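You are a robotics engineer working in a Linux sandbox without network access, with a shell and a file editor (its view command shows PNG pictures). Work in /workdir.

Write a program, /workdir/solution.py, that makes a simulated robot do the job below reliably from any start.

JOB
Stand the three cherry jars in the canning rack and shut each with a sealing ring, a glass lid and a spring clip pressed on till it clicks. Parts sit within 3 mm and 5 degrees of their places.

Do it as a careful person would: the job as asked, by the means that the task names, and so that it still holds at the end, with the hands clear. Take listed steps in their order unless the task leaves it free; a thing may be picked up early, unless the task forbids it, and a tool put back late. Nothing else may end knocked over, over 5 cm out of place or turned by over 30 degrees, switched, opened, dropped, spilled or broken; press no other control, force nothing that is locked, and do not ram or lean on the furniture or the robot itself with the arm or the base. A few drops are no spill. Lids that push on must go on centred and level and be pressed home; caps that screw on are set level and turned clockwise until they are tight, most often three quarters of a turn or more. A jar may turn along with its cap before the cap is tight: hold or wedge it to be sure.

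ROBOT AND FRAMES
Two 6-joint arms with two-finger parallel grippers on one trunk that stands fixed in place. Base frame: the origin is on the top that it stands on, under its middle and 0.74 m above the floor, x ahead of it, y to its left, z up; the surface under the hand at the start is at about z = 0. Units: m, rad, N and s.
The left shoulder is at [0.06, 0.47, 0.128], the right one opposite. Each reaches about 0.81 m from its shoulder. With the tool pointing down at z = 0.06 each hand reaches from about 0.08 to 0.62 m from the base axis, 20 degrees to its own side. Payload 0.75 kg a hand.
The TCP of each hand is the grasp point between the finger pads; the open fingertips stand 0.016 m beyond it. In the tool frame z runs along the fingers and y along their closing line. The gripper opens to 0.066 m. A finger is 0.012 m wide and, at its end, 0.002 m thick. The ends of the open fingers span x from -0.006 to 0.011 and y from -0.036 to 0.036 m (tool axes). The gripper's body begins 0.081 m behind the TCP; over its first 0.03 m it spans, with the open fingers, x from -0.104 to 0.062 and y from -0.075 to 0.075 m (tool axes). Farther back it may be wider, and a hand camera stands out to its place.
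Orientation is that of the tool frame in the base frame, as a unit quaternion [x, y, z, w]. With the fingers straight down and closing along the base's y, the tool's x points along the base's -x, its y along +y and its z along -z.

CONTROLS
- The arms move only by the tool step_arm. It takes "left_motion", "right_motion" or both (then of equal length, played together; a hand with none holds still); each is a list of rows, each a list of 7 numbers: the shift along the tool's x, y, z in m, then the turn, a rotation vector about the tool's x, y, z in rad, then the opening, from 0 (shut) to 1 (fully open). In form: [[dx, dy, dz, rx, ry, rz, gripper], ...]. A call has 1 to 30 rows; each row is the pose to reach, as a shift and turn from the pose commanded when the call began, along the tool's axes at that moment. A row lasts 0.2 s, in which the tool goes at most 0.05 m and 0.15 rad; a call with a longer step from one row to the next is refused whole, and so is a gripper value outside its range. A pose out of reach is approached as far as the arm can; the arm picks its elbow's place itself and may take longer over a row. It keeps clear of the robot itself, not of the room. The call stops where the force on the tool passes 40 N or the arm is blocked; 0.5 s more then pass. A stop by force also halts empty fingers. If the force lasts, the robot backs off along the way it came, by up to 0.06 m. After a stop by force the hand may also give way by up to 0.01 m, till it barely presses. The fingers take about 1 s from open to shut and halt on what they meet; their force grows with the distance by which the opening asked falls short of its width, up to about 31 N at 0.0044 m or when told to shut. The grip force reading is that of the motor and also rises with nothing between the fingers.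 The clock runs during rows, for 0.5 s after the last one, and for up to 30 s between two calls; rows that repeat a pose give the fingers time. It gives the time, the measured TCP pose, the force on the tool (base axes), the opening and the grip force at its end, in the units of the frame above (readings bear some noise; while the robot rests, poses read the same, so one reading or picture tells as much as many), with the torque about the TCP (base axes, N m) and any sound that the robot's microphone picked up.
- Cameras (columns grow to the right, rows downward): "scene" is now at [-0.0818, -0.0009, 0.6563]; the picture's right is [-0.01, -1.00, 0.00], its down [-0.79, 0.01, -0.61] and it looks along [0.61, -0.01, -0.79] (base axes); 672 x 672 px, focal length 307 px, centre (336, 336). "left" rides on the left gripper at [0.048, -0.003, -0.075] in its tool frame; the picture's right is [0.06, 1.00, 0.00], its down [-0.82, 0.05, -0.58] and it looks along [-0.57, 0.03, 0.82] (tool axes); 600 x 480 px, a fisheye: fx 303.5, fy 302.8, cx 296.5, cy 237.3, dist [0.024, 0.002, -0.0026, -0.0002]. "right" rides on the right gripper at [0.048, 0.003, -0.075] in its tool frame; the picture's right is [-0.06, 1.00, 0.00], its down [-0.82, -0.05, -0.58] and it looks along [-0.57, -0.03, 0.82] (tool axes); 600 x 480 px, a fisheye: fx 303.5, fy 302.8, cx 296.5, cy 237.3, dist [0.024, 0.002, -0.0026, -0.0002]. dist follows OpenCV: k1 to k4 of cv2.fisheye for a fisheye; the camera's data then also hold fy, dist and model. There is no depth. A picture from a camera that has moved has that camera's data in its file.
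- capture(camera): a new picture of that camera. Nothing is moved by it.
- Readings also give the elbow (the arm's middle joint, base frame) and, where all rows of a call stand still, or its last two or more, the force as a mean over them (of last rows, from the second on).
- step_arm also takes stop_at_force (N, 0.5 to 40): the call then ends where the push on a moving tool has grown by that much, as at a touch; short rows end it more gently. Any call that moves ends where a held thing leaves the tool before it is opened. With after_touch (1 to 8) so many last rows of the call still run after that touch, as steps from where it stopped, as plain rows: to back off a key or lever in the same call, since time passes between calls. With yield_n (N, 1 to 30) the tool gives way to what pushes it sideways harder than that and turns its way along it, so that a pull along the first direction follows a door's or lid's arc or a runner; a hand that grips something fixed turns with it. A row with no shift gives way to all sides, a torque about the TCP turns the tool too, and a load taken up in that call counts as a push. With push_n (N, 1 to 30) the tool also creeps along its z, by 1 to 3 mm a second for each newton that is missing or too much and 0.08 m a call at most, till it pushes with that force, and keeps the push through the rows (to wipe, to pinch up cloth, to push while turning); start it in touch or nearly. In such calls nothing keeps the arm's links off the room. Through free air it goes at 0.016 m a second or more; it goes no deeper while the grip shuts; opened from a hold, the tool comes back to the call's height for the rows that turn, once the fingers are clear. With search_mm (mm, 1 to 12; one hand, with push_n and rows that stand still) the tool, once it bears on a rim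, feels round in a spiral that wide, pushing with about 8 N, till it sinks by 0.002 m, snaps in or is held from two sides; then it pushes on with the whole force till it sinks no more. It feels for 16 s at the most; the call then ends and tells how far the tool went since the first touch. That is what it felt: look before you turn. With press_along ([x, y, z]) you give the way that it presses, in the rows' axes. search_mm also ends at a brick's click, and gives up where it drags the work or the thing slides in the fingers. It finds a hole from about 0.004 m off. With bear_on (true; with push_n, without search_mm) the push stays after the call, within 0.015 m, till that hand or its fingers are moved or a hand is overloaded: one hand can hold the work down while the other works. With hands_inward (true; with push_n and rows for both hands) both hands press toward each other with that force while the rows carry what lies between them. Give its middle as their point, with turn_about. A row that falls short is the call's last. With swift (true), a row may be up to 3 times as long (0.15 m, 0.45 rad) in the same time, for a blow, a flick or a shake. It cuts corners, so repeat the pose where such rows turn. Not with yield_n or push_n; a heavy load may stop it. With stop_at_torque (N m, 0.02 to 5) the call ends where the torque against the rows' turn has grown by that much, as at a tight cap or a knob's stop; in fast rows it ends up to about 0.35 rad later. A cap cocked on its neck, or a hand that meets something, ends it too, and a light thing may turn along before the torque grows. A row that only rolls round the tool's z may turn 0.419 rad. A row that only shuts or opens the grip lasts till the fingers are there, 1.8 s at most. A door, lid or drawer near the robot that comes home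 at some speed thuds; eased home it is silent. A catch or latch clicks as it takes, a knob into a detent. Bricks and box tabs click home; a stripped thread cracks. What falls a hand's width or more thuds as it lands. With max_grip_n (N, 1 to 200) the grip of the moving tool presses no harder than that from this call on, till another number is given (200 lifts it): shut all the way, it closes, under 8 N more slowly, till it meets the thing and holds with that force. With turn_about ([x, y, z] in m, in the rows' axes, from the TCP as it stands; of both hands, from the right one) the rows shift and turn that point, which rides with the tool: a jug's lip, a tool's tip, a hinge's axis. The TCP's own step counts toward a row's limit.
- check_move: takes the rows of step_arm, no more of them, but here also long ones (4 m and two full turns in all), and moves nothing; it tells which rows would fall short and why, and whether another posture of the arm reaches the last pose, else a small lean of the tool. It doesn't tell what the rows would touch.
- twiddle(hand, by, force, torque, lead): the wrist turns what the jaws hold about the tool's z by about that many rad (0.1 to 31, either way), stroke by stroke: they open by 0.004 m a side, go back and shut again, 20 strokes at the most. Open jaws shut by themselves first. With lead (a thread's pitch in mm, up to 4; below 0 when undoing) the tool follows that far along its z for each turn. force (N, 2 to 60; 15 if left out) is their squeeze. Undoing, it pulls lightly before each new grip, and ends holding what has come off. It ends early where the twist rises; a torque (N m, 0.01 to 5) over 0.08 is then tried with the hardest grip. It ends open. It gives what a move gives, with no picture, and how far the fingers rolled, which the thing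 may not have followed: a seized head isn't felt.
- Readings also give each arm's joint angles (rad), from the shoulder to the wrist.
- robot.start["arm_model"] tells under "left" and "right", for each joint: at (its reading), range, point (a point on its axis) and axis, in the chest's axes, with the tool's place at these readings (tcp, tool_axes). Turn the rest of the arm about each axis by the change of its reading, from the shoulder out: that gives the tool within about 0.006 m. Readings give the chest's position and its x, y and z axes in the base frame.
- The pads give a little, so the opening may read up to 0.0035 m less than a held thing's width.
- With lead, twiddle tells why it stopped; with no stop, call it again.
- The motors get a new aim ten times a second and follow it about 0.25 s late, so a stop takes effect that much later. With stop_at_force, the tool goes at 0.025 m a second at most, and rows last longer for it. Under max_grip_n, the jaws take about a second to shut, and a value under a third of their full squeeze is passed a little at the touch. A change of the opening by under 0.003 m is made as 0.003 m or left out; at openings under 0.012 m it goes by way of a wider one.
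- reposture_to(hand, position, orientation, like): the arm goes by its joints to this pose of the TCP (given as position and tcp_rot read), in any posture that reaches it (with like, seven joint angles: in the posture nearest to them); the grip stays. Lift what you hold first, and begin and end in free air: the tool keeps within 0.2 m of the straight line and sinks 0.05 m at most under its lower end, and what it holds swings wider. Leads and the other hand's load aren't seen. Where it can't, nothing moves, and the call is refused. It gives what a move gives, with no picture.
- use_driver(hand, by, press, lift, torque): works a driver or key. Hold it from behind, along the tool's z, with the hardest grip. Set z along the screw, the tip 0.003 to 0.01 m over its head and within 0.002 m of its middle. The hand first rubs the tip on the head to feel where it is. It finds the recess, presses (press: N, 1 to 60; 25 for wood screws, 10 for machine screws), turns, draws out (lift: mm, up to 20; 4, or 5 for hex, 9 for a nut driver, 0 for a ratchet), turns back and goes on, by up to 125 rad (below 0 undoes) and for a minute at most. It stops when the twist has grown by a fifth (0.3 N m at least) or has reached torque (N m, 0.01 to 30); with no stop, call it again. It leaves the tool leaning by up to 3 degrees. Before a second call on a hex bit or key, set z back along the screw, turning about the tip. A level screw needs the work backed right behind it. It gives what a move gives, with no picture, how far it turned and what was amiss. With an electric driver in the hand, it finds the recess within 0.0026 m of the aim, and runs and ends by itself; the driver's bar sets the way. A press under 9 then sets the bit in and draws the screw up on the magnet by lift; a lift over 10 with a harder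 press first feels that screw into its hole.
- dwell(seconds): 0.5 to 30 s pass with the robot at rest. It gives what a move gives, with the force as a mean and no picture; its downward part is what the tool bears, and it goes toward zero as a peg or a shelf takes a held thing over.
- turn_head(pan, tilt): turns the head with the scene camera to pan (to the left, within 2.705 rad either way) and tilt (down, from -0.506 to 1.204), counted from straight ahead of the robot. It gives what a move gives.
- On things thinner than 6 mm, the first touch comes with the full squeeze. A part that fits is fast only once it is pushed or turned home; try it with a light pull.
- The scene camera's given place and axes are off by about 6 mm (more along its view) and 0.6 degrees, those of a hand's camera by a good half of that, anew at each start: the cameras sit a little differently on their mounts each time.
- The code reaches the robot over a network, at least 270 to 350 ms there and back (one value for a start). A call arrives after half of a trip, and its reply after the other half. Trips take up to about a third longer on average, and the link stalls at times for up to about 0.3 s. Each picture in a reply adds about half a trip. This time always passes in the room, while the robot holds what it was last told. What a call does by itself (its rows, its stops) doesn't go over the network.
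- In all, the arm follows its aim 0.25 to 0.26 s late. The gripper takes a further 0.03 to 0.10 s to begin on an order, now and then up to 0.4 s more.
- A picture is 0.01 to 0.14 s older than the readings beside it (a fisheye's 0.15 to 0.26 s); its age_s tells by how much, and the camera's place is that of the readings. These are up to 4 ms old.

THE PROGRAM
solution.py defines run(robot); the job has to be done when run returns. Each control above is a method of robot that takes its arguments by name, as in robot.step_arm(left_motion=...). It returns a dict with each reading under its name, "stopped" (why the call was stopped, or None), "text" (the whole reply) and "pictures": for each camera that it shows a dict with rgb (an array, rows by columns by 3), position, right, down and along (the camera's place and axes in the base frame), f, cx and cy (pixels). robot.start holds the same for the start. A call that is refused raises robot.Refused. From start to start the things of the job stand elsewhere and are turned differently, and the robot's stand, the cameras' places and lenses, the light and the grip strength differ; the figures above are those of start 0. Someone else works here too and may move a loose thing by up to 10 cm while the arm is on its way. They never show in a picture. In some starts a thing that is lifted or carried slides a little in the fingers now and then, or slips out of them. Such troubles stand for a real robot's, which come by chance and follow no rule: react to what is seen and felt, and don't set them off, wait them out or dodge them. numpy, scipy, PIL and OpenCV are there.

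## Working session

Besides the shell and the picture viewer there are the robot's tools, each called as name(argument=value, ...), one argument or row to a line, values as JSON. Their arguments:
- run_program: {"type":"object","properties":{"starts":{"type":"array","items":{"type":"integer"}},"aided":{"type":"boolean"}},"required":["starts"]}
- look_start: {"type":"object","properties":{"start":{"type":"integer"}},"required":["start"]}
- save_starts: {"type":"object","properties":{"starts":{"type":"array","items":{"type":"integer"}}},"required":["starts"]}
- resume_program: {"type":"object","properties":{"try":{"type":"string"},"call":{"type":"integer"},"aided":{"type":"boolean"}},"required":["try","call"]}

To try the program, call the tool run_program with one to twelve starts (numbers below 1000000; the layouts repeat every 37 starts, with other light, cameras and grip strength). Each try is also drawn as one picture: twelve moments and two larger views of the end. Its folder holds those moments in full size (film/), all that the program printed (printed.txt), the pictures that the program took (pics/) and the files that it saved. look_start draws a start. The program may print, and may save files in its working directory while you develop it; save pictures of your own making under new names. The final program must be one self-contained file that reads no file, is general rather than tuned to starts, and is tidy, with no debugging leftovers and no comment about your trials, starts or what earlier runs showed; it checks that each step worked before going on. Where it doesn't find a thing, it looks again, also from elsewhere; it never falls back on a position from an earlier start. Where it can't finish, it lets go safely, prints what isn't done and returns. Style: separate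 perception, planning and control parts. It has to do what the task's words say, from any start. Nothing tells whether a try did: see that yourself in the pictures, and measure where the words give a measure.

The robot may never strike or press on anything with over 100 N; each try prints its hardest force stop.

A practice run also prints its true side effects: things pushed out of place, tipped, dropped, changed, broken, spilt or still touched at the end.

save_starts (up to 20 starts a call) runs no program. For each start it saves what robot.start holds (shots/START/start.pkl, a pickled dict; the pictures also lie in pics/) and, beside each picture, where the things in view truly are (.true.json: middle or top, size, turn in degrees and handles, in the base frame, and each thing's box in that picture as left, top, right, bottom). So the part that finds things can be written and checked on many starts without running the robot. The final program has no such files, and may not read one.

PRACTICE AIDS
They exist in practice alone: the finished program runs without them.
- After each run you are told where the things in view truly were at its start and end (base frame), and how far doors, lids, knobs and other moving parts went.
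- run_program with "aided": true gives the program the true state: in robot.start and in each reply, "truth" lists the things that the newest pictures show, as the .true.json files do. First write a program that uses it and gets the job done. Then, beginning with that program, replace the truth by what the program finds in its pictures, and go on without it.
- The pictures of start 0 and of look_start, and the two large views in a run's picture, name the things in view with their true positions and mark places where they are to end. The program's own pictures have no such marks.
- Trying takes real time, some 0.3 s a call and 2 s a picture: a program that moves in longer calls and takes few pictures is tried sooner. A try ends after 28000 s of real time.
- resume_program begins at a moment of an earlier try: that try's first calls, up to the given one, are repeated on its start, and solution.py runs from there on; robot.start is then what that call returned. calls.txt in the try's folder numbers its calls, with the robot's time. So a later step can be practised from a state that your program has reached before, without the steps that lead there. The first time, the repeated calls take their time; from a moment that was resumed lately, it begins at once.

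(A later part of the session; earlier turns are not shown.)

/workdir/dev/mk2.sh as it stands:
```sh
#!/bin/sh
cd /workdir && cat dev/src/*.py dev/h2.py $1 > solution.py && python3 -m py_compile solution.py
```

```bash
cd /workdir && cat dev/src/80_* dev/src/90_*; (cd dev && nohup python3 q1.py $(seq 0 18) > /tmp/q1a.txt 2>&1 &) ; (cd dev && nohup python3 q1.py $(seq 19 36) > /tmp/q1b.txt 2>&1 &)
```

```text
# =====================================================================================
# The job
# =====================================================================================

class Scout:
    """Learns the arms' errors and finds the things, and finds them again when they have moved."""

    TABLE = ((0.0, -0.68), (0.7, 0.68))
    SPOTS = ((0.2, 0.52), (0.44, 0.52), (0.46, 0.28), (0.44, 0.06), (0.16, 0.06), (0.18, 0.28))
    CALIBRATION_VIEWS = 7
    LIKELY = {"jar": 0.15, "ring": 0.22, "lid": 0.22, "clip": 0.24}
    CERTAIN = {"jar": 0.25, "ring": 0.3, "lid": 0.3, "clip": 0.34}
    # How far off its seat a part may be measured: sideways, in height and in tilt.
    LIMITS = {"jar": (0.003, 0.003, rad(4)), "ring": (0.0015, 0.0013, rad(2.2)),
              "lid": (0.002, 0.002, rad(3.5)), "clip": (0.0022, 0.005, rad(8))}

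    def __init__(self, cell):
        self.cell, self.world = cell, cell.world

    def explore(self):
        for _ in range(3):
            self.take_overview()
            if self.calibrate():
                break
        else:
            raise Trouble("the hand cameras don't make out the rack")
        views, plans = self.survey(self.table_spots(0.0))
        self.measure_furniture(views)
        self.world.loose = [thing for kind in SEATS for thing in self.candidates(kind, views, plans, 3, [])[:3]]
        self.cell.unexplored = []

    def take_overview(self):
        """Find the furniture and the jars roughly."""
        view = self.cell.overview()
        for name in ("rack", "ring board", "clip board", "pot", "leaflet"):
            found = find(name, [view], [Plan(*self.TABLE, 0.004)], 1)
            if found and found[0].score > 0.25:
                self.world.furniture[name] = found[0].frame
        if "rack" not in self.world.furniture:
            raise Trouble("the rack is not to be seen")
        self.world.loose = [jar for jar in find("jar", [view], [Plan(*self.TABLE, 0.002)], 3)[:3]
                            if jar.score > self.LIKELY["jar"]]
        self.cell.unexplored = [Box(pose(), (1.0, 1.0, 0.03 if len(self.world.loose) == 3 else JAR_HEIGHT))]

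    def calibrate(self):
        """Look at the rack's holes from many postures; tells whether one model fits all the views."""
        calibration = Calibration(self.cell.models, self.world.rack)
        for side in SIDES:
            arm, used = self.cell.free_arm(side), 0
            lens = View(self.cell.robot.start["pictures"][side], pose())
            postures = rack_viewpoints(self.cell.planner(arm), calibration.rack[:3, 3], 60)
            for _ in range(2 * self.CALIBRATION_VIEWS):
                gains = [calibration.gain(side, q, lens) - travel(arm.q, q) for q in postures]
                self.cell.go(arm, postures.pop(np.argmax(gains)))
                view = arm.look()
                match = match_holes(view, calibration.rack, *((0.04, 0.125, 0.09) if used < 2 else (0.02, 0.05, 0.03)))
                if match is not None:
                    used += 1
                    if calibration.add(side, arm.q, view, *match[:2]) > 1.0:
                        return False
                    self.world.furniture["rack"] = calibration.rack
                if used == self.CALIBRATION_VIEWS:
                    break
            else:
                return False
        return True

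    def table_spots(self, stagger):
        """Points that cover the table, each with the arm that is to look at it."""
        return [(side, np.array([x + stagger, sign * (y + stagger), 0.0]))
                for side, sign in (("right", -1), ("left", 1)) for x, y in self.SPOTS]

    def survey(self, spots):
        views = [self.cell.look_at(self.cell.free_arm(side), spot, 0.3, slant=0.0) for side, spot in spots]
        return views, [Plan.around(spot, 0.17, 0.0015) for _, spot in spots]

    def measure_furniture(self, views):
        """Make the places of the furniture exact, with a look of their own for the tall things."""
        furniture = self.world.furniture
        for name in sorted(furniture.keys() - {"rack"}):
            centre = furniture[name][:3, 3]
            good = best_views(views, centre, 4)
            if name in ("pot", "leaflet"):
                front = centre - (POT_RADIUS * X if name == "pot" else 0.0)
                good = [self.cell.look_at(self.cell.free_arm(self.cell.nearest_side(front)), front, 0.33, along=X)]
            found = place(place(Thing(name, furniture[name]), good, 0.012, 8), good, 0.002) if good else None
            if found and found.score > 0.2:
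                furniture[name] = found.frame

    def candidates(self, kind, views, plans, count, known):
        """Likely things of a kind in the views, other than those known; best first."""
        taken = [thing.position for thing in known if thing.kind == kind or kind == "lid"]
        if kind == "lid":
            taken += list(apply(self.world.rack, CUPS))
        else:
            taken += [self.world.part(kind, cup).position for cup, stack in enumerate(self.world.stacks) if kind in stack]
        return [thing for thing in find(kind, views, plans, count + len(taken))
                if thing.score > self.LIKELY[kind] and all(norm((thing.position - other)[:2]) > 0.025 for other in taken)]

    def inspect(self, thing, side):
        """Measure a loose thing from close by; returns the views, or None if it is not there."""
        arm, views = self.cell.free_arm(side), []
        for _ in range(3):
            views.append(self.cell.look_at(arm, middle(thing), 0.17, views))
            if len(views) > 1:
                found = self.measure(thing, views)
                if found.score > self.CERTAIN[thing.kind]:
                    thing.frame, thing.score = found.frame, found.score
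                    return views
        return None

    def measure(self, thing, views):
        """The thing as the views show it, at or near the place where it is taken to be."""
        align_views(views, self.world.rack)
        cup = self.world.cup_under(thing)
        if thing.kind == "lid" and cup is not None:
            # The ring shows more plainly than the glass over it, so the lid is known by veiling the ring.
            bare = bare_stretches(self.world.part("ring", cup), views)
            return Thing("lid", self.world.seat("lid", cup), 1 - bare.mean())
        options = [place(thing, views, 0.002, 9)]
        if options[0].score < 1.3 * self.CERTAIN[thing.kind] and thing.position[2] < 0.05:
            others = [other for other in self.world.loose if other is not thing]
            plans = [Plan.around(thing.position, 0.04, 0.001)] * len(views)
            options += self.candidates(thing.kind, views, plans, 1, others)[:1]
        best = max(options, key=by_score)
        return max(place(best, views, 0.001, 7), best, key=by_score)

    def confirm(self, arm, thing, views):
        """Take a last look at a thing that the hand is poised over."""
        view = self.cell.look(arm, thing.position)
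        if thing.kind == "lid" and self.world.cup_under(thing) is not None:
            return
        align_views(views + [view], self.world.rack)
        seen = place(thing, views + [view], 0.001)
        score, share = likeness(look_of(seen), seen.frame, view)
        if share > 0.3 and score < 0.4 * thing.score:
            raise Trouble("it has moved")
        thing.frame = seen.frame

    def sits(self, arm, thing, cup):
        """Look whether a part that was just let go sits as it should."""
        views = [self.cell.look(arm, thing.position)]
        if thing.kind == "jar":
            thing.frame = self.world.seat("jar", cup)
        for _ in range(2):
            views.append(self.cell.look_at(arm, middle(thing), 0.17, views, slant=0.6))
            seen = self.measure(thing, views)
            if seen.score > self.LIKELY[thing.kind]:
                thing.frame = seen.frame
                off = inv(self.world.seat(thing.kind, cup)) @ seen.frame
                errors = norm(off[:2, 3]), abs(off[2, 3]), angle_between(off[:3, 2], Z)
                askew = thing.kind == "lid" and bare_stretches(self.world.part("ring", cup), views).max() > 0.6
                if np.less(errors, self.LIMITS[thing.kind]).all() and not askew:
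                    return True
        return False

    def search(self, kind, near=None):
        """Find a thing that is missing: round where it was, then all over the table."""
        rounds = [self.table_spots(0.04), self.table_spots(-0.04)]
        if near is not None:
            side, foot = self.cell.nearest_side(near), near * (1, 1, 0)
            rounds.insert(0, [(side, foot + 0.05 * step) for step in spokes(3)])
            self.cell.unexplored = [Drum(pose(foot), 0.13, 0.0, JAR_HEIGHT if kind == "jar" else BLOCK_TOP)]
        try:
            for spots in rounds:
                for thing in self.candidates(kind, *self.survey(spots), 2, self.world.loose)[:3]:
                    self.world.loose.append(thing)
                    if self.inspect(thing, self.cell.nearest_side(thing.position)):
                        return thing
                    self.world.loose.remove(thing)
        finally:
            self.cell.unexplored = []
        raise Trouble(f"no {kind} is to be found")

    def find_rack(self, arm):
        """Look at the rack from above, wherever within a hand's width it has gone."""
        views = []
        for _ in range(2):
            views.append(self.cell.look_at(arm, self.world.rack[:3, 3], 0.3, views))
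            if views[-1].rack is not None:
                return
            for guess in find("rack", views[-1:], [Plan.around(self.world.rack[:3, 3], 0.14, 0.002)], 1)[:1]:
                swing = wrap(bearing(guess.frame[:, 0]) - bearing(self.world.rack[:, 0]), 2 * np.pi / 3)
                rack = locate_rack(views[-1], flat_pose(*guess.position, bearing(self.world.rack[:, 0]) + swing))
                if rack is not None:
                    self.world.furniture["rack"] = rack
                    return
        raise Trouble("the rack is not to be found")


class Job:
    """Puts the parts in their places one by one, and checks each."""

    MOST_MOVES = 8
    # The height above a thing's grasp at which the open hand is centred.
    POISE = {"jar": 0.035, "ring": 0.011, "lid": 0.014, "clip": 0.016}
    # The heights above its seat at which a part is centred on the way down; at the last it is let go.
    STOPS = {"jar": (0.028, 0.0), "ring": (0.009, 0.0045), "lid": (0.014, 0.0005), "clip": (0.032, 0.012, 0.0025)}
    PRESSES = (14, 20, 25, 29, 32, 35)

    def __init__(self, robot):
        self.cell = Workcell(robot)
        self.world = self.cell.world
        self.scout = Scout(self.cell)
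        self.clicked = set()

    def do(self):
        for arm in self.cell.arms.values():
            arm.take_over()
        self.scout.explore()
        for step, kind in enumerate(SEATS):
            shoulder = self.cell.arms["left" if kind in ("jar", "clip") else "right"].nominal.shoulder
            for cup in np.argsort(-norm(apply(self.world.rack, CUPS) - shoulder, axis=1)):
                if len(self.world.stacks[cup]) == step:
                    self.fit_part(kind, cup)

    def fit_part(self, kind, cup):
        """Bring a part to its seat, trying again after whatever goes wrong."""
        thing = None
        for _ in range(self.MOST_MOVES):
            try:
                self.let_go()
                thing = thing if thing in self.world.loose else self.choose(kind)
                move, views = self.prepare(thing, cup)
                arm = self.cell.free_arm(move.side)
                self.pick(arm, thing, move, views)
                if not move.final:
                    self.set_down(arm, move.goal)
                elif self.seat(arm, cup, move) and (kind != "clip" or self.press(cup)):
                    return
            except Trouble as trouble:
                print(f"{kind} for cup {cup + 1}: {trouble}")

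    def choose(self, kind):
        """The loose thing of a kind that is easiest to pick up."""
        def price(thing):
            picks = Handling(self.cell.models, self.cell.obstacles(thing), kind).picks(thing)
            return min((cost for cost, _ in picks.values()), default=9.0) - thing.score

        return min((thing for thing in self.world.loose if thing.kind == kind), key=price, default=None) \
            or self.scout.search(kind)

    def plan(self, thing, cup):
        seatings = plan_seatings(self.cell.models, self.world, self.cell.fixtures, thing.kind, cup, thing)
        return Handling(self.cell.models, self.cell.obstacles(thing), thing.kind).plan(thing, seatings)

    def prepare(self, thing, cup):
        """Measure a thing and plan its next move."""
        views = self.scout.inspect(thing, self.plan(thing, cup).side or self.cell.nearest_side(thing.position))
        if views is None:
            self.world.loose.remove(thing)
            self.scout.search(thing.kind, thing.position)
            raise Trouble("it was not where it had been seen")
        move = self.plan(thing, cup)
        if move.side is None:
            raise Trouble("there is no way to get it to its seat")
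        return move, views

    def pick(self, arm, thing, move, views):
        grasp, up, headroom = move.grasp, thing.up, HEADROOM[thing.kind]
        spin = inv(thing.frame) @ move.source
        thing.failed += ((move.source @ grasp.tool)[:3, :3],)
        arm.grip(grasp.opening)
        self.cell.go(arm, arm.model.joints(shifted(move.source @ grasp.tool, headroom * up)))
        self.scout.confirm(arm, thing, views)
        thing.frame = thing.frame @ spin
        goal = thing.frame @ grasp.tool
        arm.settle(shifted(goal, self.POISE[thing.kind] * up), TIP)
        if arm.lower(goal, TIP, up=up) > 0.003:
            raise Trouble("the fingers don't get down round it")
        hold = inv(arm.tool) @ thing.frame
        arm.grip(0.0, grasp.force)
        if abs(arm.width - grasp.width) > 0.003:
            arm.grip(grasp.opening)
            raise Trouble("the fingers did not close on it as they should")
        self.world.loose.remove(thing)
        arm.take(Load(thing, grasp, centred(hold, grasp)))
        arm.shift(headroom * unit(up + Z))
        self.check_hold(arm)
        thing.failed = ()

    def check_hold(self, arm, view=None):
        """Make sure that the thing is still held, and see how it sits in the fingers now."""
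        load = arm.load
        if not arm.holding:
            raise Trouble("it has slipped out of the fingers")
        if view is not None:
            seen = place_held(Thing(load.thing.kind, arm.tool @ load.hold), view, arm.tool)
            if seen.score > self.scout.LIKELY[seen.kind]:
                load.hold = inv(arm.tool) @ seen.frame

    def carry(self, arm, goal, height):
        """Bring the held thing above a goal, keeping to the pose that it is to have there."""
        self.cell.go(arm, arm.model.joints(shifted(goal, height * Z) @ inv(arm.load.hold)))

    def set_down(self, arm, goal):
        """Lay the held thing on the table."""
        kind = arm.load.thing.kind
        self.carry(arm, goal, HEADROOM[kind])
        self.check_hold(arm, self.cell.look(arm, goal[:3, 3]))
        tool, point = goal @ inv(arm.load.hold), arm.load.hold[:3, 3]
        arm.settle(shifted(tool, 0.012 * Z), point, 0.003)
        arm.lower(tool, point, 0.002)
        self.release(arm)

    def release(self, arm):
        """Open the fingers and lift them clear; the thing counts as loose where it was let go."""
        load = arm.load
        load.thing.frame = arm.tool @ load.hold
        self.world.loose.append(load.thing)
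        arm.take(None)
        arm.grip(load.grasp.opening)
        arm.shift(HEADROOM[load.thing.kind] * Z)

    def seat(self, arm, cup, move):
        """Put the held part on its seat; tells whether it is seen to sit there."""
        thing, kind = arm.load.thing, arm.load.thing.kind
        spin = flat_pose(0, 0, 0, bearing((inv(self.world.seat(kind, cup)) @ move.goal)[:, 0]))
        for _ in range(3):
            self.carry(arm, self.world.seat(kind, cup) @ spin, HEADROOM[kind])
            if self.aim(arm, cup) and self.insert(arm, self.world.seat(kind, cup) @ spin):
                self.release(arm)
                if not self.scout.sits(arm, thing, cup):
                    return False
                self.world.loose.remove(thing)
                self.world.stacks[cup][kind] = inv(self.world.rack) @ thing.frame
                return True
        raise Trouble("it does not go down on to its seat")

    def aim(self, arm, cup):
        """Above a seat, see where rack and held part are; tells whether the seat is still below."""
        kind, helper = arm.load.thing.kind, self.cell.other(arm)
        seat = self.world.seat(kind, cup)[:3, 3]
        views = []
        if kind == "clip":
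            held = arm.tool @ arm.load.hold
            views.append(self.cell.look_at(helper, held[:3, 3] - 0.015 * Z, 0.19, slant=0.85, along=held[:3, 0]))
        views.append(self.cell.look(arm, seat))
        if kind == "ring":
            jar = place_under_ring(self.world.part("jar", cup), views[0])
            if jar.score > self.scout.CERTAIN["jar"]:
                self.world.stacks[cup]["jar"] = inv(self.world.rack) @ jar.frame
                views[0].rack = self.world.rack
        if all(view.rack is None for view in views):
            self.scout.find_rack(helper)
        align_views(views, self.world.rack)
        self.check_hold(arm, views[0])
        self.cell.park(helper)
        return norm(self.world.seat(kind, cup)[:3, 3] - seat) < 0.006

    def insert(self, arm, goal):
        """Lower the held part on to a goal; if it does not get there, lift it again and say so."""
        kind, hold = arm.load.thing.kind, arm.load.hold
        tool, point = goal @ inv(hold), hold[:3, 3]
        arm.settle(shifted(tool, self.STOPS[kind][0] * Z), point)
        for height in self.STOPS[kind][1:]:
            left = arm.lower(shifted(tool, height * Z), point, 0.0025 if kind in ("jar", "lid") else 0.001)
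            self.check_hold(arm)
            if left > 0.004:
                arm.shift((HEADROOM[kind] - height - left) * Z)
                return False
        if kind == "ring":
            arm.trim(tool, point, 0.0004)
        arm.rest() if kind in ("jar", "lid") else None
        return True

    def press(self, cup):
        """Press the clip down with shut fingers, harder and harder till it clicks."""
        clip = self.world.part("clip", cup)
        side, tool = plan_press(self.cell.models, self.cell.obstacles(), clip)
        arm = self.cell.free_arm(side)
        arm.grip(0.0, 10)
        self.cell.go(arm, arm.model.joints(shifted(tool, 0.03 * Z)))
        before = self.world.rack
        self.cell.look(arm, clip.position)
        tool = self.world.rack @ inv(before) @ tool
        arm.settle(shifted(tool, 0.008 * Z), TIP)
        arm.heard.clear()
        arm.lower(shifted(tool, -0.002 * Z), TIP)
        try:
            for force in self.PRESSES:
                if "snap" not in arm.heard:
                    arm.press(force)
        except Trouble as trouble:
            print(f"clip on cup {cup + 1}: {trouble}")
        arm.shift(0.03 * Z)
        if "snap" in arm.heard:
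            self.clicked.add(cup)
            return True
        del self.world.stacks[cup]["clip"]
        self.world.loose.append(clip)
        return False

    def let_go(self):
        """Set down what is still held, and lift the hands clear."""
        for arm in self.cell.arms.values():
            if arm.load is not None and arm.holding:
                self.set_aside(arm)
            elif arm.load is not None:
                thing = arm.load.thing
                thing.frame = pose(apply(arm.tool, TIP) * (1, 1, 0)) @ LOOKS[thing.kind].rest
                self.world.loose.append(thing)
                arm.take(None)
            if self.cell.planner(arm).clearance(arm.q)[0] < 0.01:
                arm.shift(0.04 * Z)

    def set_aside(self, arm):
        load = arm.load
        handling = Handling(self.cell.models, self.cell.obstacles(), load.thing.kind)
        stages = np.concatenate([stage @ about_z(SYMMETRY[load.thing.kind]) for stage in handling.stages()])
        for _, goal in handling.landings([(arm.side, load.grasp)], stages).values():
            self.set_down(arm, goal)

    def undone(self):
        missing = [f"no {kind} on cup {cup + 1}" for cup, stack in enumerate(self.world.stacks)
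                   for kind in SEATS if kind not in stack]
        return missing + [f"the clip on cup {cup + 1} has not clicked" for cup, stack in enumerate(self.world.stacks)
                          if "clip" in stack and cup not in self.clicked]


def run(robot):
    job = Job(robot)
    for step in (job.do, job.let_go, job.cell.overview):
        try:
            step()
        except (Trouble, robot.Refused) as trouble:
            print(f"Gave up: {trouble}")
    undone = job.undone()
    print("Not done: " + "; ".join(undone) if undone else "All three jars are in the rack and shut.")
```

```bash
cd /workdir && dev/mk2.sh && sleep 240; cat /tmp/q1a.txt /tmp/q1b.txt
```

```text
 0 | L12:0.0 L12:0.0 L0:0.0 | R31:0.4 R22:0.4 R0:0.2 | R31:0.3 R31:0.2 R12:0.0 | L0>R45:0.5 L0>R45:0.5 L0>L45:0.5 16s
 1 | L0:0.0 L0:0.0 L0:0.0 | R31:0.4 R22:0.4 R0:0.2 | R31:0.3 R31:0.2 R12:0.0 | L0>L45:0.5 L0>L45:0.5 L32>L45:0.5 15s
 2 | L0:0.0 L0:0.0 L0:0.0 | R31:0.5 R31:0.5 R12:0.2 | R39:0.4 L0:0.0 R22:0.1 | L45:0.6 L0>R45:0.5 L0>L45:0.5 13s
 3 | L12:0.0 L12:0.0 L0:0.0 | R12:0.3 R12:0.3 R12:0.2 | R22:0.1 R22:0.0 R12:0.0 | L0>R45:0.5 L0>R45:0.5 L45:0.5 14s
 4 | L0:0.0 L0:0.0 L0:0.0 | R12:0.3 R0:0.2 R12:0.1 | R22:0.1 R12:0.1 R0:0.0 | L0>L45:0.5 L0>L45:0.5 L45:0.5 14s
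 5 | R22:0.1 L39:0.3 R0:0.0 | R0:0.2 R12:0.1 R12:0.1 | R12:0.0 R0:0.0 R12:0.0 | L0>R45:0.5 L0>R45:0.5 L0>L45:0.5 14s
 6 | R22:0.1 L12:0.1 L0:0.0 | R12:0.3 R12:0.3 R12:0.2 | R22:0.1 R22:0.1 R12:0.0 | L0>L45:0.5 L0>L45:0.5 L0>L45:0.5 16s
 7 | R22:0.1 L22:0.1 L0:0.0 | R12:0.3 R12:0.2 R12:0.1 | R22:0.1 R22:0.1 R0:0.0 | L0>L45:0.5 L0>L45:0.5 L0>L45:0.5 14s
 8 | L31:0.3 R12:0.0 L12:0.0 | R12:0.3 R12:0.3 R12:0.1 | R22:0.1 R22:0.1 R12:0.0 | L0>R45:0.5 L0>L45:0.5 L0>L45:0.5 12s
 9 | R22:0.1 R0:0.0 L12:0.0 | R12:0.1 R12:0.1 R12:0.1 | R0:0.0 R0:0.0 R12:0.0 | L50:0.7 L0>L45:0.5 L45:0.6 11s
10 | L39:0.5 L22:0.2 R12:0.0 | R12:0.1 R12:0.1 R12:0.1 | R0:0.0 R0:0.0 R0:0.0 | L0>R45:0.5 R45:0.6 L45:0.6 9s
11 | L39:0.4 R0:0.0 L22:0.1 | R0:0.1 R12:0.1 R12:0.2 | R0:0.0 R0:0.0 R12:0.0 | L50:0.7 L0>R45:0.5 L0>L45:0.5 13s
12 | L0:0.0 L0:0.0 L0:0.0 | R31:0.5 R31:0.4 R0:0.2 | R39:0.4 L22:0.2 R12:0.1 | L45:0.6 L17>L45:0.5 L17>R45:0.5 15s
13 | L22:0.2 L22:0.1 L0:0.0 | R22:0.3 R22:0.4 R12:0.1 | R22:0.2 R22:0.2 R12:0.0 | L0>L45:0.5 L0>L45:0.5 L0>L45:0.5 20s
14 | L12:0.1 L12:0.0 L0:0.0 | R12:0.3 R0:0.2 R12:0.1 | R22:0.1 R12:0.0 R0:0.0 | L45:0.5 L0>R45:0.5 L0>L45:0.5 12s
15 | L0:0.0 L0:0.0 L0:0.0 | R39:0.7 R31:0.5 R12:0.4 | R46:0.5 L31:0.2 R22:0.1 | L0>R45:0.5 L0>L45:0.5 L0>R45:0.5 15s
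16 | L39:0.4 R0:0.0 L22:0.1 | R12:0.1 R12:0.1 R12:0.1 | R0:0.0 R0:0.0 R12:0.0 | L0>R45:0.5 L50:0.8 L17>L45:0.5 18s
19 | R22:0.1 R12:0.1 L22:0.1 | R0:0.2 R12:0.1 R12:0.1 | R12:0.0 R0:0.0 R12:0.0 | L0>R45:0.5 L0>L45:0.5 L50:0.7 14s
20 | L31:0.3 L12:0.0 R12:0.0 | R0:0.1 R12:0.1 R12:0.1 | R12:0.0 R0:0.0 R12:0.0 | L0>L45:0.5 R45:0.6 L0>R45:0.5 12s
21 | L0:0.0 L0:0.0 L0:0.0 | R31:0.5 R22:0.4 R22:0.3 | R39:0.4 R31:0.2 R12:0.1 | L0>L45:0.5 L0>R45:0.5 L17>L45:0.5 16s
22 | R0:0.0 L31:0.3 L22:0.1 | R0:0.1 R12:0.1 R12:0.2 | R12:0.0 R0:0.0 R0:0.0 | L0>R45:0.5 L45:0.5 L45:0.6 9s
23 | R22:0.1 R0:0.0 L12:0.1 | R12:0.1 R12:0.1 R12:0.1 | R0:0.0 R12:0.0 R12:0.0 | L0>L45:0.5 L0>L45:0.5 L0>L45:0.5 16s
24 | L12:0.0 L0:0.0 L0:0.0 | R12:0.3 R12:0.2 R12:0.2 | R22:0.1 R0:0.0 R12:0.0 | L0>L45:0.5 L45:0.6 L45:0.6 11s
25 | L12:0.1 L0:0.0 L0:0.0 | R31:0.4 R12:0.3 R0:0.2 | R31:0.3 R22:0.1 R12:0.0 | L0>L45:0.5 L0>L45:0.5 L0>R45:0.5 15s
26 | L12:0.0 L12:0.0 L0:0.0 | R22:0.4 R22:0.4 R12:0.1 | R31:0.2 R31:0.2 R12:0.0 | L0>R45:0.5 L45:0.6 L0>R45:0.5 12s
27 | L22:0.1 L0:0.0 L12:0.0 | R12:0.3 R12:0.2 R12:0.2 | R22:0.1 R0:0.0 R0:0.0 | R50:0.6 L0>L45:0.5 L0>R45:0.5 14s
28 | L0:0.0 L0:0.0 L0:0.0 | R31:0.5 R22:0.4 R12:0.3 | R39:0.4 R31:0.2 R12:0.1 | L0>R45:0.5 L0>L45:0.5 L32>R45:0.5 15s
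29 | L46:0.6 L31:0.3 R22:0.1 | R12:0.3 R12:0.1 R12:0.1 | R12:0.1 R0:0.0 R12:0.0 | L50:0.8 R50:0.8 L0>L45:0.5 10s
30 | L12:0.0 L12:0.0 L0:0.0 | R22:0.4 R22:0.4 R0:0.2 | R31:0.2 R31:0.2 R12:0.0 | L0>R45:0.5 L0>R45:0.5 L0>L45:0.5 15s
31 | L31:0.2 L12:0.1 L0:0.0 | R22:0.4 R12:0.3 R12:0.2 | R31:0.2 R22:0.1 R12:0.0 | L0>L45:0.5 L0>L45:0.5 L0>L45:0.5 14s
32 | L22:0.1 L12:0.1 L0:0.0 | R12:0.3 R0:0.2 R12:0.2 | R12:0.1 R12:0.0 R0:0.0 | L45:0.5 L0>L45:0.5 R32>R45:0.5 13s
33 | L0:0.0 L0:0.0 L0:0.0 | R12:0.3 R0:0.2 R12:0.1 | R22:0.1 R12:0.0 R22:0.1 | L0>R45:0.5 L0>L45:0.5 L17>R45:0.5 20s
34 | L12:0.1 L12:0.0 L0:0.0 | R12:0.2 R0:0.2 R12:0.1 | R12:0.1 R12:0.0 R0:0.0 | L0>L45:0.5 L45:0.6 L0>L45:0.5 14s
35 | L12:0.0 L12:0.0 L0:0.0 | R22:0.3 R22:0.4 R12:0.2 | R22:0.1 R22:0.1 R0:0.0 | L0>R45:0.5 L0>R45:0.5 L0>R45:0.5 18s
```

run_program(
  starts=[0,5,10,15],
  aided=true,
)

```text
start 0: the program ran to its end; ended at 1372 s after 630 calls; force stops 0; side effects: none; picture: runs/031_start0/film.png
truly, at the start (base frame, m): canning rack middle [0.379, 0.043, 0.023], turned -82.0 degrees; open cherry jar middle [0.161, 0.165, 0.042], turned 170.0 degrees; sealing ring middle [0.348, -0.159, 0.022], turned -89.0 degrees; glass lid middle [0.198, -0.282, 0.01], turned 170.0 degrees; open cherry jar middle [0.147, 0.328, 0.042], turned 149.0 degrees; sealing ring middle [0.35, -0.249, 0.022], turned -89.0 degrees; glass lid middle [0.216, -0.439, 0.01], turned -70.0 degrees; open cherry jar middle [0.295, 0.379, 0.042], turned -119.0 degrees; sealing ring middle [0.352, -0.339, 0.022], turned -89.0 degrees; glass lid middle [0.561, -0.272, 0.01], turned -164.0 degrees; spring clip middle [0.401, 0.525, 0.007], turned 107.0 degrees; spring clip middle [0.323, 0.215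, 0.012], turned 167.0 degrees; spring clip middle [0.318, 0.49, 0.011], turned -45.0 degrees; ring board middle [0.395, -0.247, 0.011], turned -89.0 degrees; clip board middle [0.388, 0.345, 0.019], turned -90.0 degrees; leaflet middle [0.652, 0.021, 0.133], turned -94.0 degrees
truly, at the end (base frame, m): canning rack middle [0.379, 0.043, 0.023], turned -82.0 degrees; open cherry jar middle [0.341, 0.092, 0.052], turned -46.0 degrees; sealing ring middle [0.44, 0.048, 0.094], turned 172.0 degrees; glass lid middle [0.357, -0.014, 0.096], turned 29.0 degrees; open cherry jar middle [0.441, 0.052, 0.052], turned 52.0 degrees; sealing ring middle [0.337, 0.089, 0.094], turned 128.0 degrees; glass lid middle [0.341, 0.092, 0.096], turned 157.0 degrees; open cherry jar middle [0.356, -0.014, 0.052], turned -156.0 degrees; sealing ring middle [0.357, -0.019, 0.094], turned -172.0 degrees; glass lid middle [0.44, 0.053, 0.096], turned 146.0 degrees; spring clip middle [0.356, -0.014, 0.099], turned -173.0 degrees; spring clip middle [0.441, 0.052, 0.099], turned 172.0 degrees; spring clip middle [0.341, 0.092, 0.099], turned 128.0 degrees; clip board middle [0.388, 0.345, 0.019], turned -90.0 degrees; canning pot middle [0.628, 0.51, 0.085], turned -90.0 degrees; ring board middle [0.395, -0.247, 0.011], turned -89.0 degrees
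lid for cup 1: it was not where it had been seen
All three jars are in the rack and shut.

start 5: the program ran to its end; ended at 2 s after 2 calls; force stops 0; side effects: none; picture: runs/031_start5/film.png
truly, at the start (base frame, m): canning rack middle [0.388, -0.098, 0.023], turned 165.0 degrees; open cherry jar middle [0.13, -0.026, 0.042], turned -78.0 degrees; sealing ring middle [0.278, -0.305, 0.022], turned -90.0 degrees; glass lid middle [0.479, -0.356, 0.01], turned 168.0 degrees; open cherry jar middle [0.165, 0.124, 0.042], turned 170.0 degrees; sealing ring middle [0.278, -0.395, 0.022], turned -90.0 degrees; glass lid middle [0.434, -0.45, 0.016], turned -15.0 degrees; open cherry jar middle [0.147, 0.296, 0.042], turned 7.0 degrees; sealing ring middle [0.278, -0.485, 0.022], turned -90.0 degrees; glass lid middle [0.125, -0.275, 0.01], turned 14.0 degrees; spring clip middle [0.294, 0.08, 0.007], turned 41.0 degrees; spring clip middle [0.384, 0.24, 0.013], turned -146.0 degrees; spring clip middle [0.383, 0.319, 0.011], turned 72.0 degrees; ring board middle [0.323, -0.395, 0.011], turned -90.0 degrees; clip board middle [0.422, 0.209, 0.019], turned -102.0 degrees; leaflet middle [0.659, -0.103, 0.133], turned -91.0 degrees
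truly, at the end (base frame, m): canning rack middle [0.388, -0.098, 0.023], turned 165.0 degrees; open cherry jar middle [0.13, -0.026, 0.042], turned -78.0 degrees; sealing ring middle [0.278, -0.305, 0.022], turned -90.0 degrees; glass lid middle [0.479, -0.356, 0.01], turned 168.0 degrees; open cherry jar middle [0.165, 0.124, 0.042], turned 170.0 degrees; sealing ring middle [0.278, -0.395, 0.022], turned -90.0 degrees; glass lid middle [0.434, -0.45, 0.016], turned -15.0 degrees; open cherry jar middle [0.147, 0.296, 0.042], turned 7.0 degrees; sealing ring middle [0.278, -0.485, 0.022], turned -90.0 degrees; glass lid middle [0.125, -0.275, 0.01], turned 14.0 degrees; spring clip middle [0.294, 0.08, 0.007], turned 41.0 degrees; spring clip middle [0.384, 0.24, 0.013], turned -146.0 degrees; spring clip middle [0.383, 0.319, 0.011], turned 72.0 degrees; ring board middle [0.323, -0.395, 0.011], turned -90.0 degrees; clip board middle [0.422, 0.209, 0.019], turned -102.0 degrees; leaflet middle [0.659, -0.103, 0.133], turned -91.0 degrees
Gave up: there is no free way for the arm
Gave up: there is no free way for the arm
Not done: no jar on cup 1; no ring on cup 1; no lid on cup 1; no clip on cup 1; no jar on cup 2; no ring on cup 2; no lid on cup 2; no clip on cup 2; no jar on cup 3; no ring on cup 3; no lid on cup 3; no clip on cup 3

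start 10: the program ran to its end; ended at 1113 s after 527 calls; force stops 0; side effects: none; picture: runs/031_start10/film.png
truly, at the start (base frame, m): canning rack middle [0.312, -0.121, 0.023], turned 88.0 degrees; open cherry jar middle [0.24, 0.069, 0.042], turned 168.0 degrees; sealing ring middle [0.278, -0.305, 0.022], turned -90.0 degrees; glass lid middle [0.139, -0.253, 0.01], turned 94.0 degrees; open cherry jar middle [0.26, 0.269, 0.042], turned -157.0 degrees; sealing ring middle [0.278, -0.395, 0.022], turned -90.0 degrees; glass lid middle [0.426, -0.471, 0.018], turned 116.0 degrees; open cherry jar middle [0.151, 0.293, 0.042], turned 85.0 degrees; sealing ring middle [0.278, -0.485, 0.022], turned -90.0 degrees; glass lid middle [0.461, -0.295, 0.01], turned 94.0 degrees; spring clip middle [0.433, 0.092, 0.007], turned 39.0 degrees; spring clip middle [0.198, 0.117, 0.007], turned 46.0 degrees; spring clip middle [0.233, 0.374, 0.007], turned -23.0 degrees; ring board middle [0.323, -0.395, 0.011], turned -90.0 degrees; canning pot middle [0.628, 0.36, 0.085], turned -90.0 degrees; clip board middle [0.41, 0.23, 0.019], turned -102.0 degrees
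truly, at the end (base frame, m): canning rack middle [0.312, -0.121, 0.023], turned 88.0 degrees; open cherry jar middle [0.25, -0.12, 0.052], turned 167.0 degrees; sealing ring middle [0.337, -0.173, 0.094], turned 44.0 degrees; glass lid middle [0.341, -0.176, 0.096], turned 61.0 degrees; open cherry jar middle [0.344, -0.068, 0.052], turned 171.0 degrees; sealing ring middle [0.344, -0.063, 0.094], turned -1.0 degrees; glass lid middle [0.251, -0.12, 0.096], turned -109.0 degrees; open cherry jar middle [0.341, -0.176, 0.052], turned 6.0 degrees; sealing ring middle [0.25, -0.115, 0.094], turned -3.0 degrees; glass lid middle [0.344, -0.067, 0.096], turned 106.0 degrees; spring clip middle [0.25, -0.12, 0.099], turned -1.0 degrees; spring clip middle [0.344, -0.068, 0.099], turned 178.0 degrees; spring clip middle [0.341, -0.176, 0.099], turned 43.0 degrees; ring board middle [0.323, -0.395, 0.011], turned -90.0 degrees
All three jars are in the rack and shut.

start 15: the program ran to its end; ended at 1228 s after 543 calls; force stops 0; side effects: none; picture: runs/031_start15/film.png
truly, at the start (base frame, m): canning rack middle [0.343, 0.115, 0.023], turned -172.0 degrees; open cherry jar middle [0.242, 0.606, 0.042], turned -145.0 degrees; sealing ring middle [0.26, -0.096, 0.022], turned -89.0 degrees; glass lid middle [0.554, -0.17, 0.01], turned 48.0 degrees; open cherry jar middle [0.228, 0.5, 0.042], turned -19.0 degrees; sealing ring middle [0.262, -0.186, 0.022], turned -89.0 degrees; glass lid middle [0.429, -0.376, 0.01], turned 78.0 degrees; open cherry jar middle [0.265, 0.391, 0.042], turned -132.0 degrees; sealing ring middle [0.264, -0.276, 0.022], turned -89.0 degrees; glass lid middle [0.386, -0.072, 0.018], turned 57.0 degrees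; spring clip middle [0.461, 0.344, 0.007], turned -83.0 degrees; spring clip middle [0.396, 0.498, 0.015], turned 66.0 degrees; spring clip middle [0.434, 0.536, 0.007], turned -100.0 degrees; ring board middle [0.307, -0.185, 0.011], turned -89.0 degrees; leaflet middle [0.617, 0.11, 0.133], turned -88.0 degrees; clip board middle [0.368, 0.423, 0.019], turned -87.0 degrees
truly, at the end (base frame, m): canning rack middle [0.343, 0.115, 0.023], turned -172.0 degrees; open cherry jar middle [0.391, 0.153, 0.052], turned -31.0 degrees; sealing ring middle [0.394, 0.157, 0.094], turned -21.0 degrees; glass lid middle [0.285, 0.139, 0.096], turned 59.0 degrees; open cherry jar middle [0.351, 0.053, 0.052], turned 80.0 degrees; sealing ring middle [0.281, 0.135, 0.094], turned 128.0 degrees; glass lid middle [0.391, 0.152, 0.096], turned -122.0 degrees; open cherry jar middle [0.285, 0.138, 0.052], turned -2.0 degrees; sealing ring middle [0.355, 0.055, 0.094], turned -67.0 degrees; glass lid middle [0.35, 0.053, 0.096], turned -38.0 degrees; spring clip middle [0.351, 0.053, 0.099], turned 114.0 degrees; spring clip middle [0.396, 0.498, 0.015], turned 66.0 degrees; spring clip middle [0.432, 0.086, 0.017], turned -129.0 degrees; leaflet middle [0.617, 0.11, 0.133], turned -88.0 degrees; ring board middle [0.307, -0.184, 0.011], turned -89.0 degrees; clip board middle [0.368, 0.423, 0.019], turned -87.0 degrees
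  return _methods._mean(a, axis=axis, dtype=dtype,
  ret = ret.dtype.type(ret / rcount)
Traceback (most recent call last):
  File "solution.py", line 2195, in run
    try: (globals().get('experiment') or _run)(SPY)
         ~~~~~~~~~~~~~~~~~~~~~~~~~~~~~~~~~~~~~^^^^^
  File "solution.py", line 2088, in run
    step()
    ~~~~^^
  File "solution.py", line 1878, in do
    self.fit_part(kind, cup)
    ~~~~~~~~~~~~~^^^^^^^^^^^
  File "solution.py", line 2131, in g
    r=f(*a,**k)
  File "solution.py", line 2131, in g
    r=f(*a,**k)
  File "solution.py", line 1887, in fit_part
    move, views = self.prepare(thing, cup)
                  ~~~~~~~~~~~~^^^^^^^^^^^^
  File "solution.py", line 1915, in prepare
    self.scout.search(thing.kind, thing.position)
    ~~~~~~~~~~~~~~~~~^^^^^^^^^^^^^^^^^^^^^^^^^^^^
  File "solution.py", line 2131, in g
    r=f(*a,**k)
  File "solution.py", line 1829, in search
    for thing in self.candidates(kind, *self.survey(spots), 2, self.world.loose)[:3]:
                 ~~~~~~~~~~~~~~~^^^^^^^^^^^^^^^^^^^^^^^^^^^^^^^^^^^^^^^^^^^^^^^^
  File "solution.py", line 1760, in candidates
    return [thing for thing in find(kind, views, plans, count + len(taken))
                               ~~~~^^^^^^^^^^^^^^^^^^^^^^^^^^^^^^^^^^^^^^^^
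  File "solution.py", line 816, in find
    found += [place(Thing(kind, seed), good, plans[0].step * 2, 5 if look.tilt else 2)] if good else []
              ~~~~~^^^^^^^^^^^^^^^^^^^^^^^^^^^^^^^^^^^^^^^^^^^^^^^^^^^^^^^^^^^^^^^^^^^
  File "solution.py", line 784, in place
    options = [fit(look, pivot @ small_pose(draw) @ inv(pivot) @ seed, views, spread, 0.002 + shift / 4, pivot)
               ~~~^^^^^^^^^^^^^^^^^^^^^^^^^^^^^^^^^^^^^^^^^^^^^^^^^^^^^^^^^^^^^^^^^^^^^^^^^^^^^^^^^^^^^^^^^^^^^
  File "solution.py", line 728, in fit
    field = sample(field_of(view, look.lines), pixels[:, None] + offsets[:, None] * across[:, None])
  File "solution.py", line 272, in sample
    values = cv2.remap(image, flat, None, cv2.INTER_LINEAR, borderValue=(outside,) * 4)
cv2.error: OpenCV(4.12.0) /io/opencv/modules/imgproc/src/imgwarp.cpp:1703: error: (-215:Assertion failed) !_map1.empty() in function 'remap'
```

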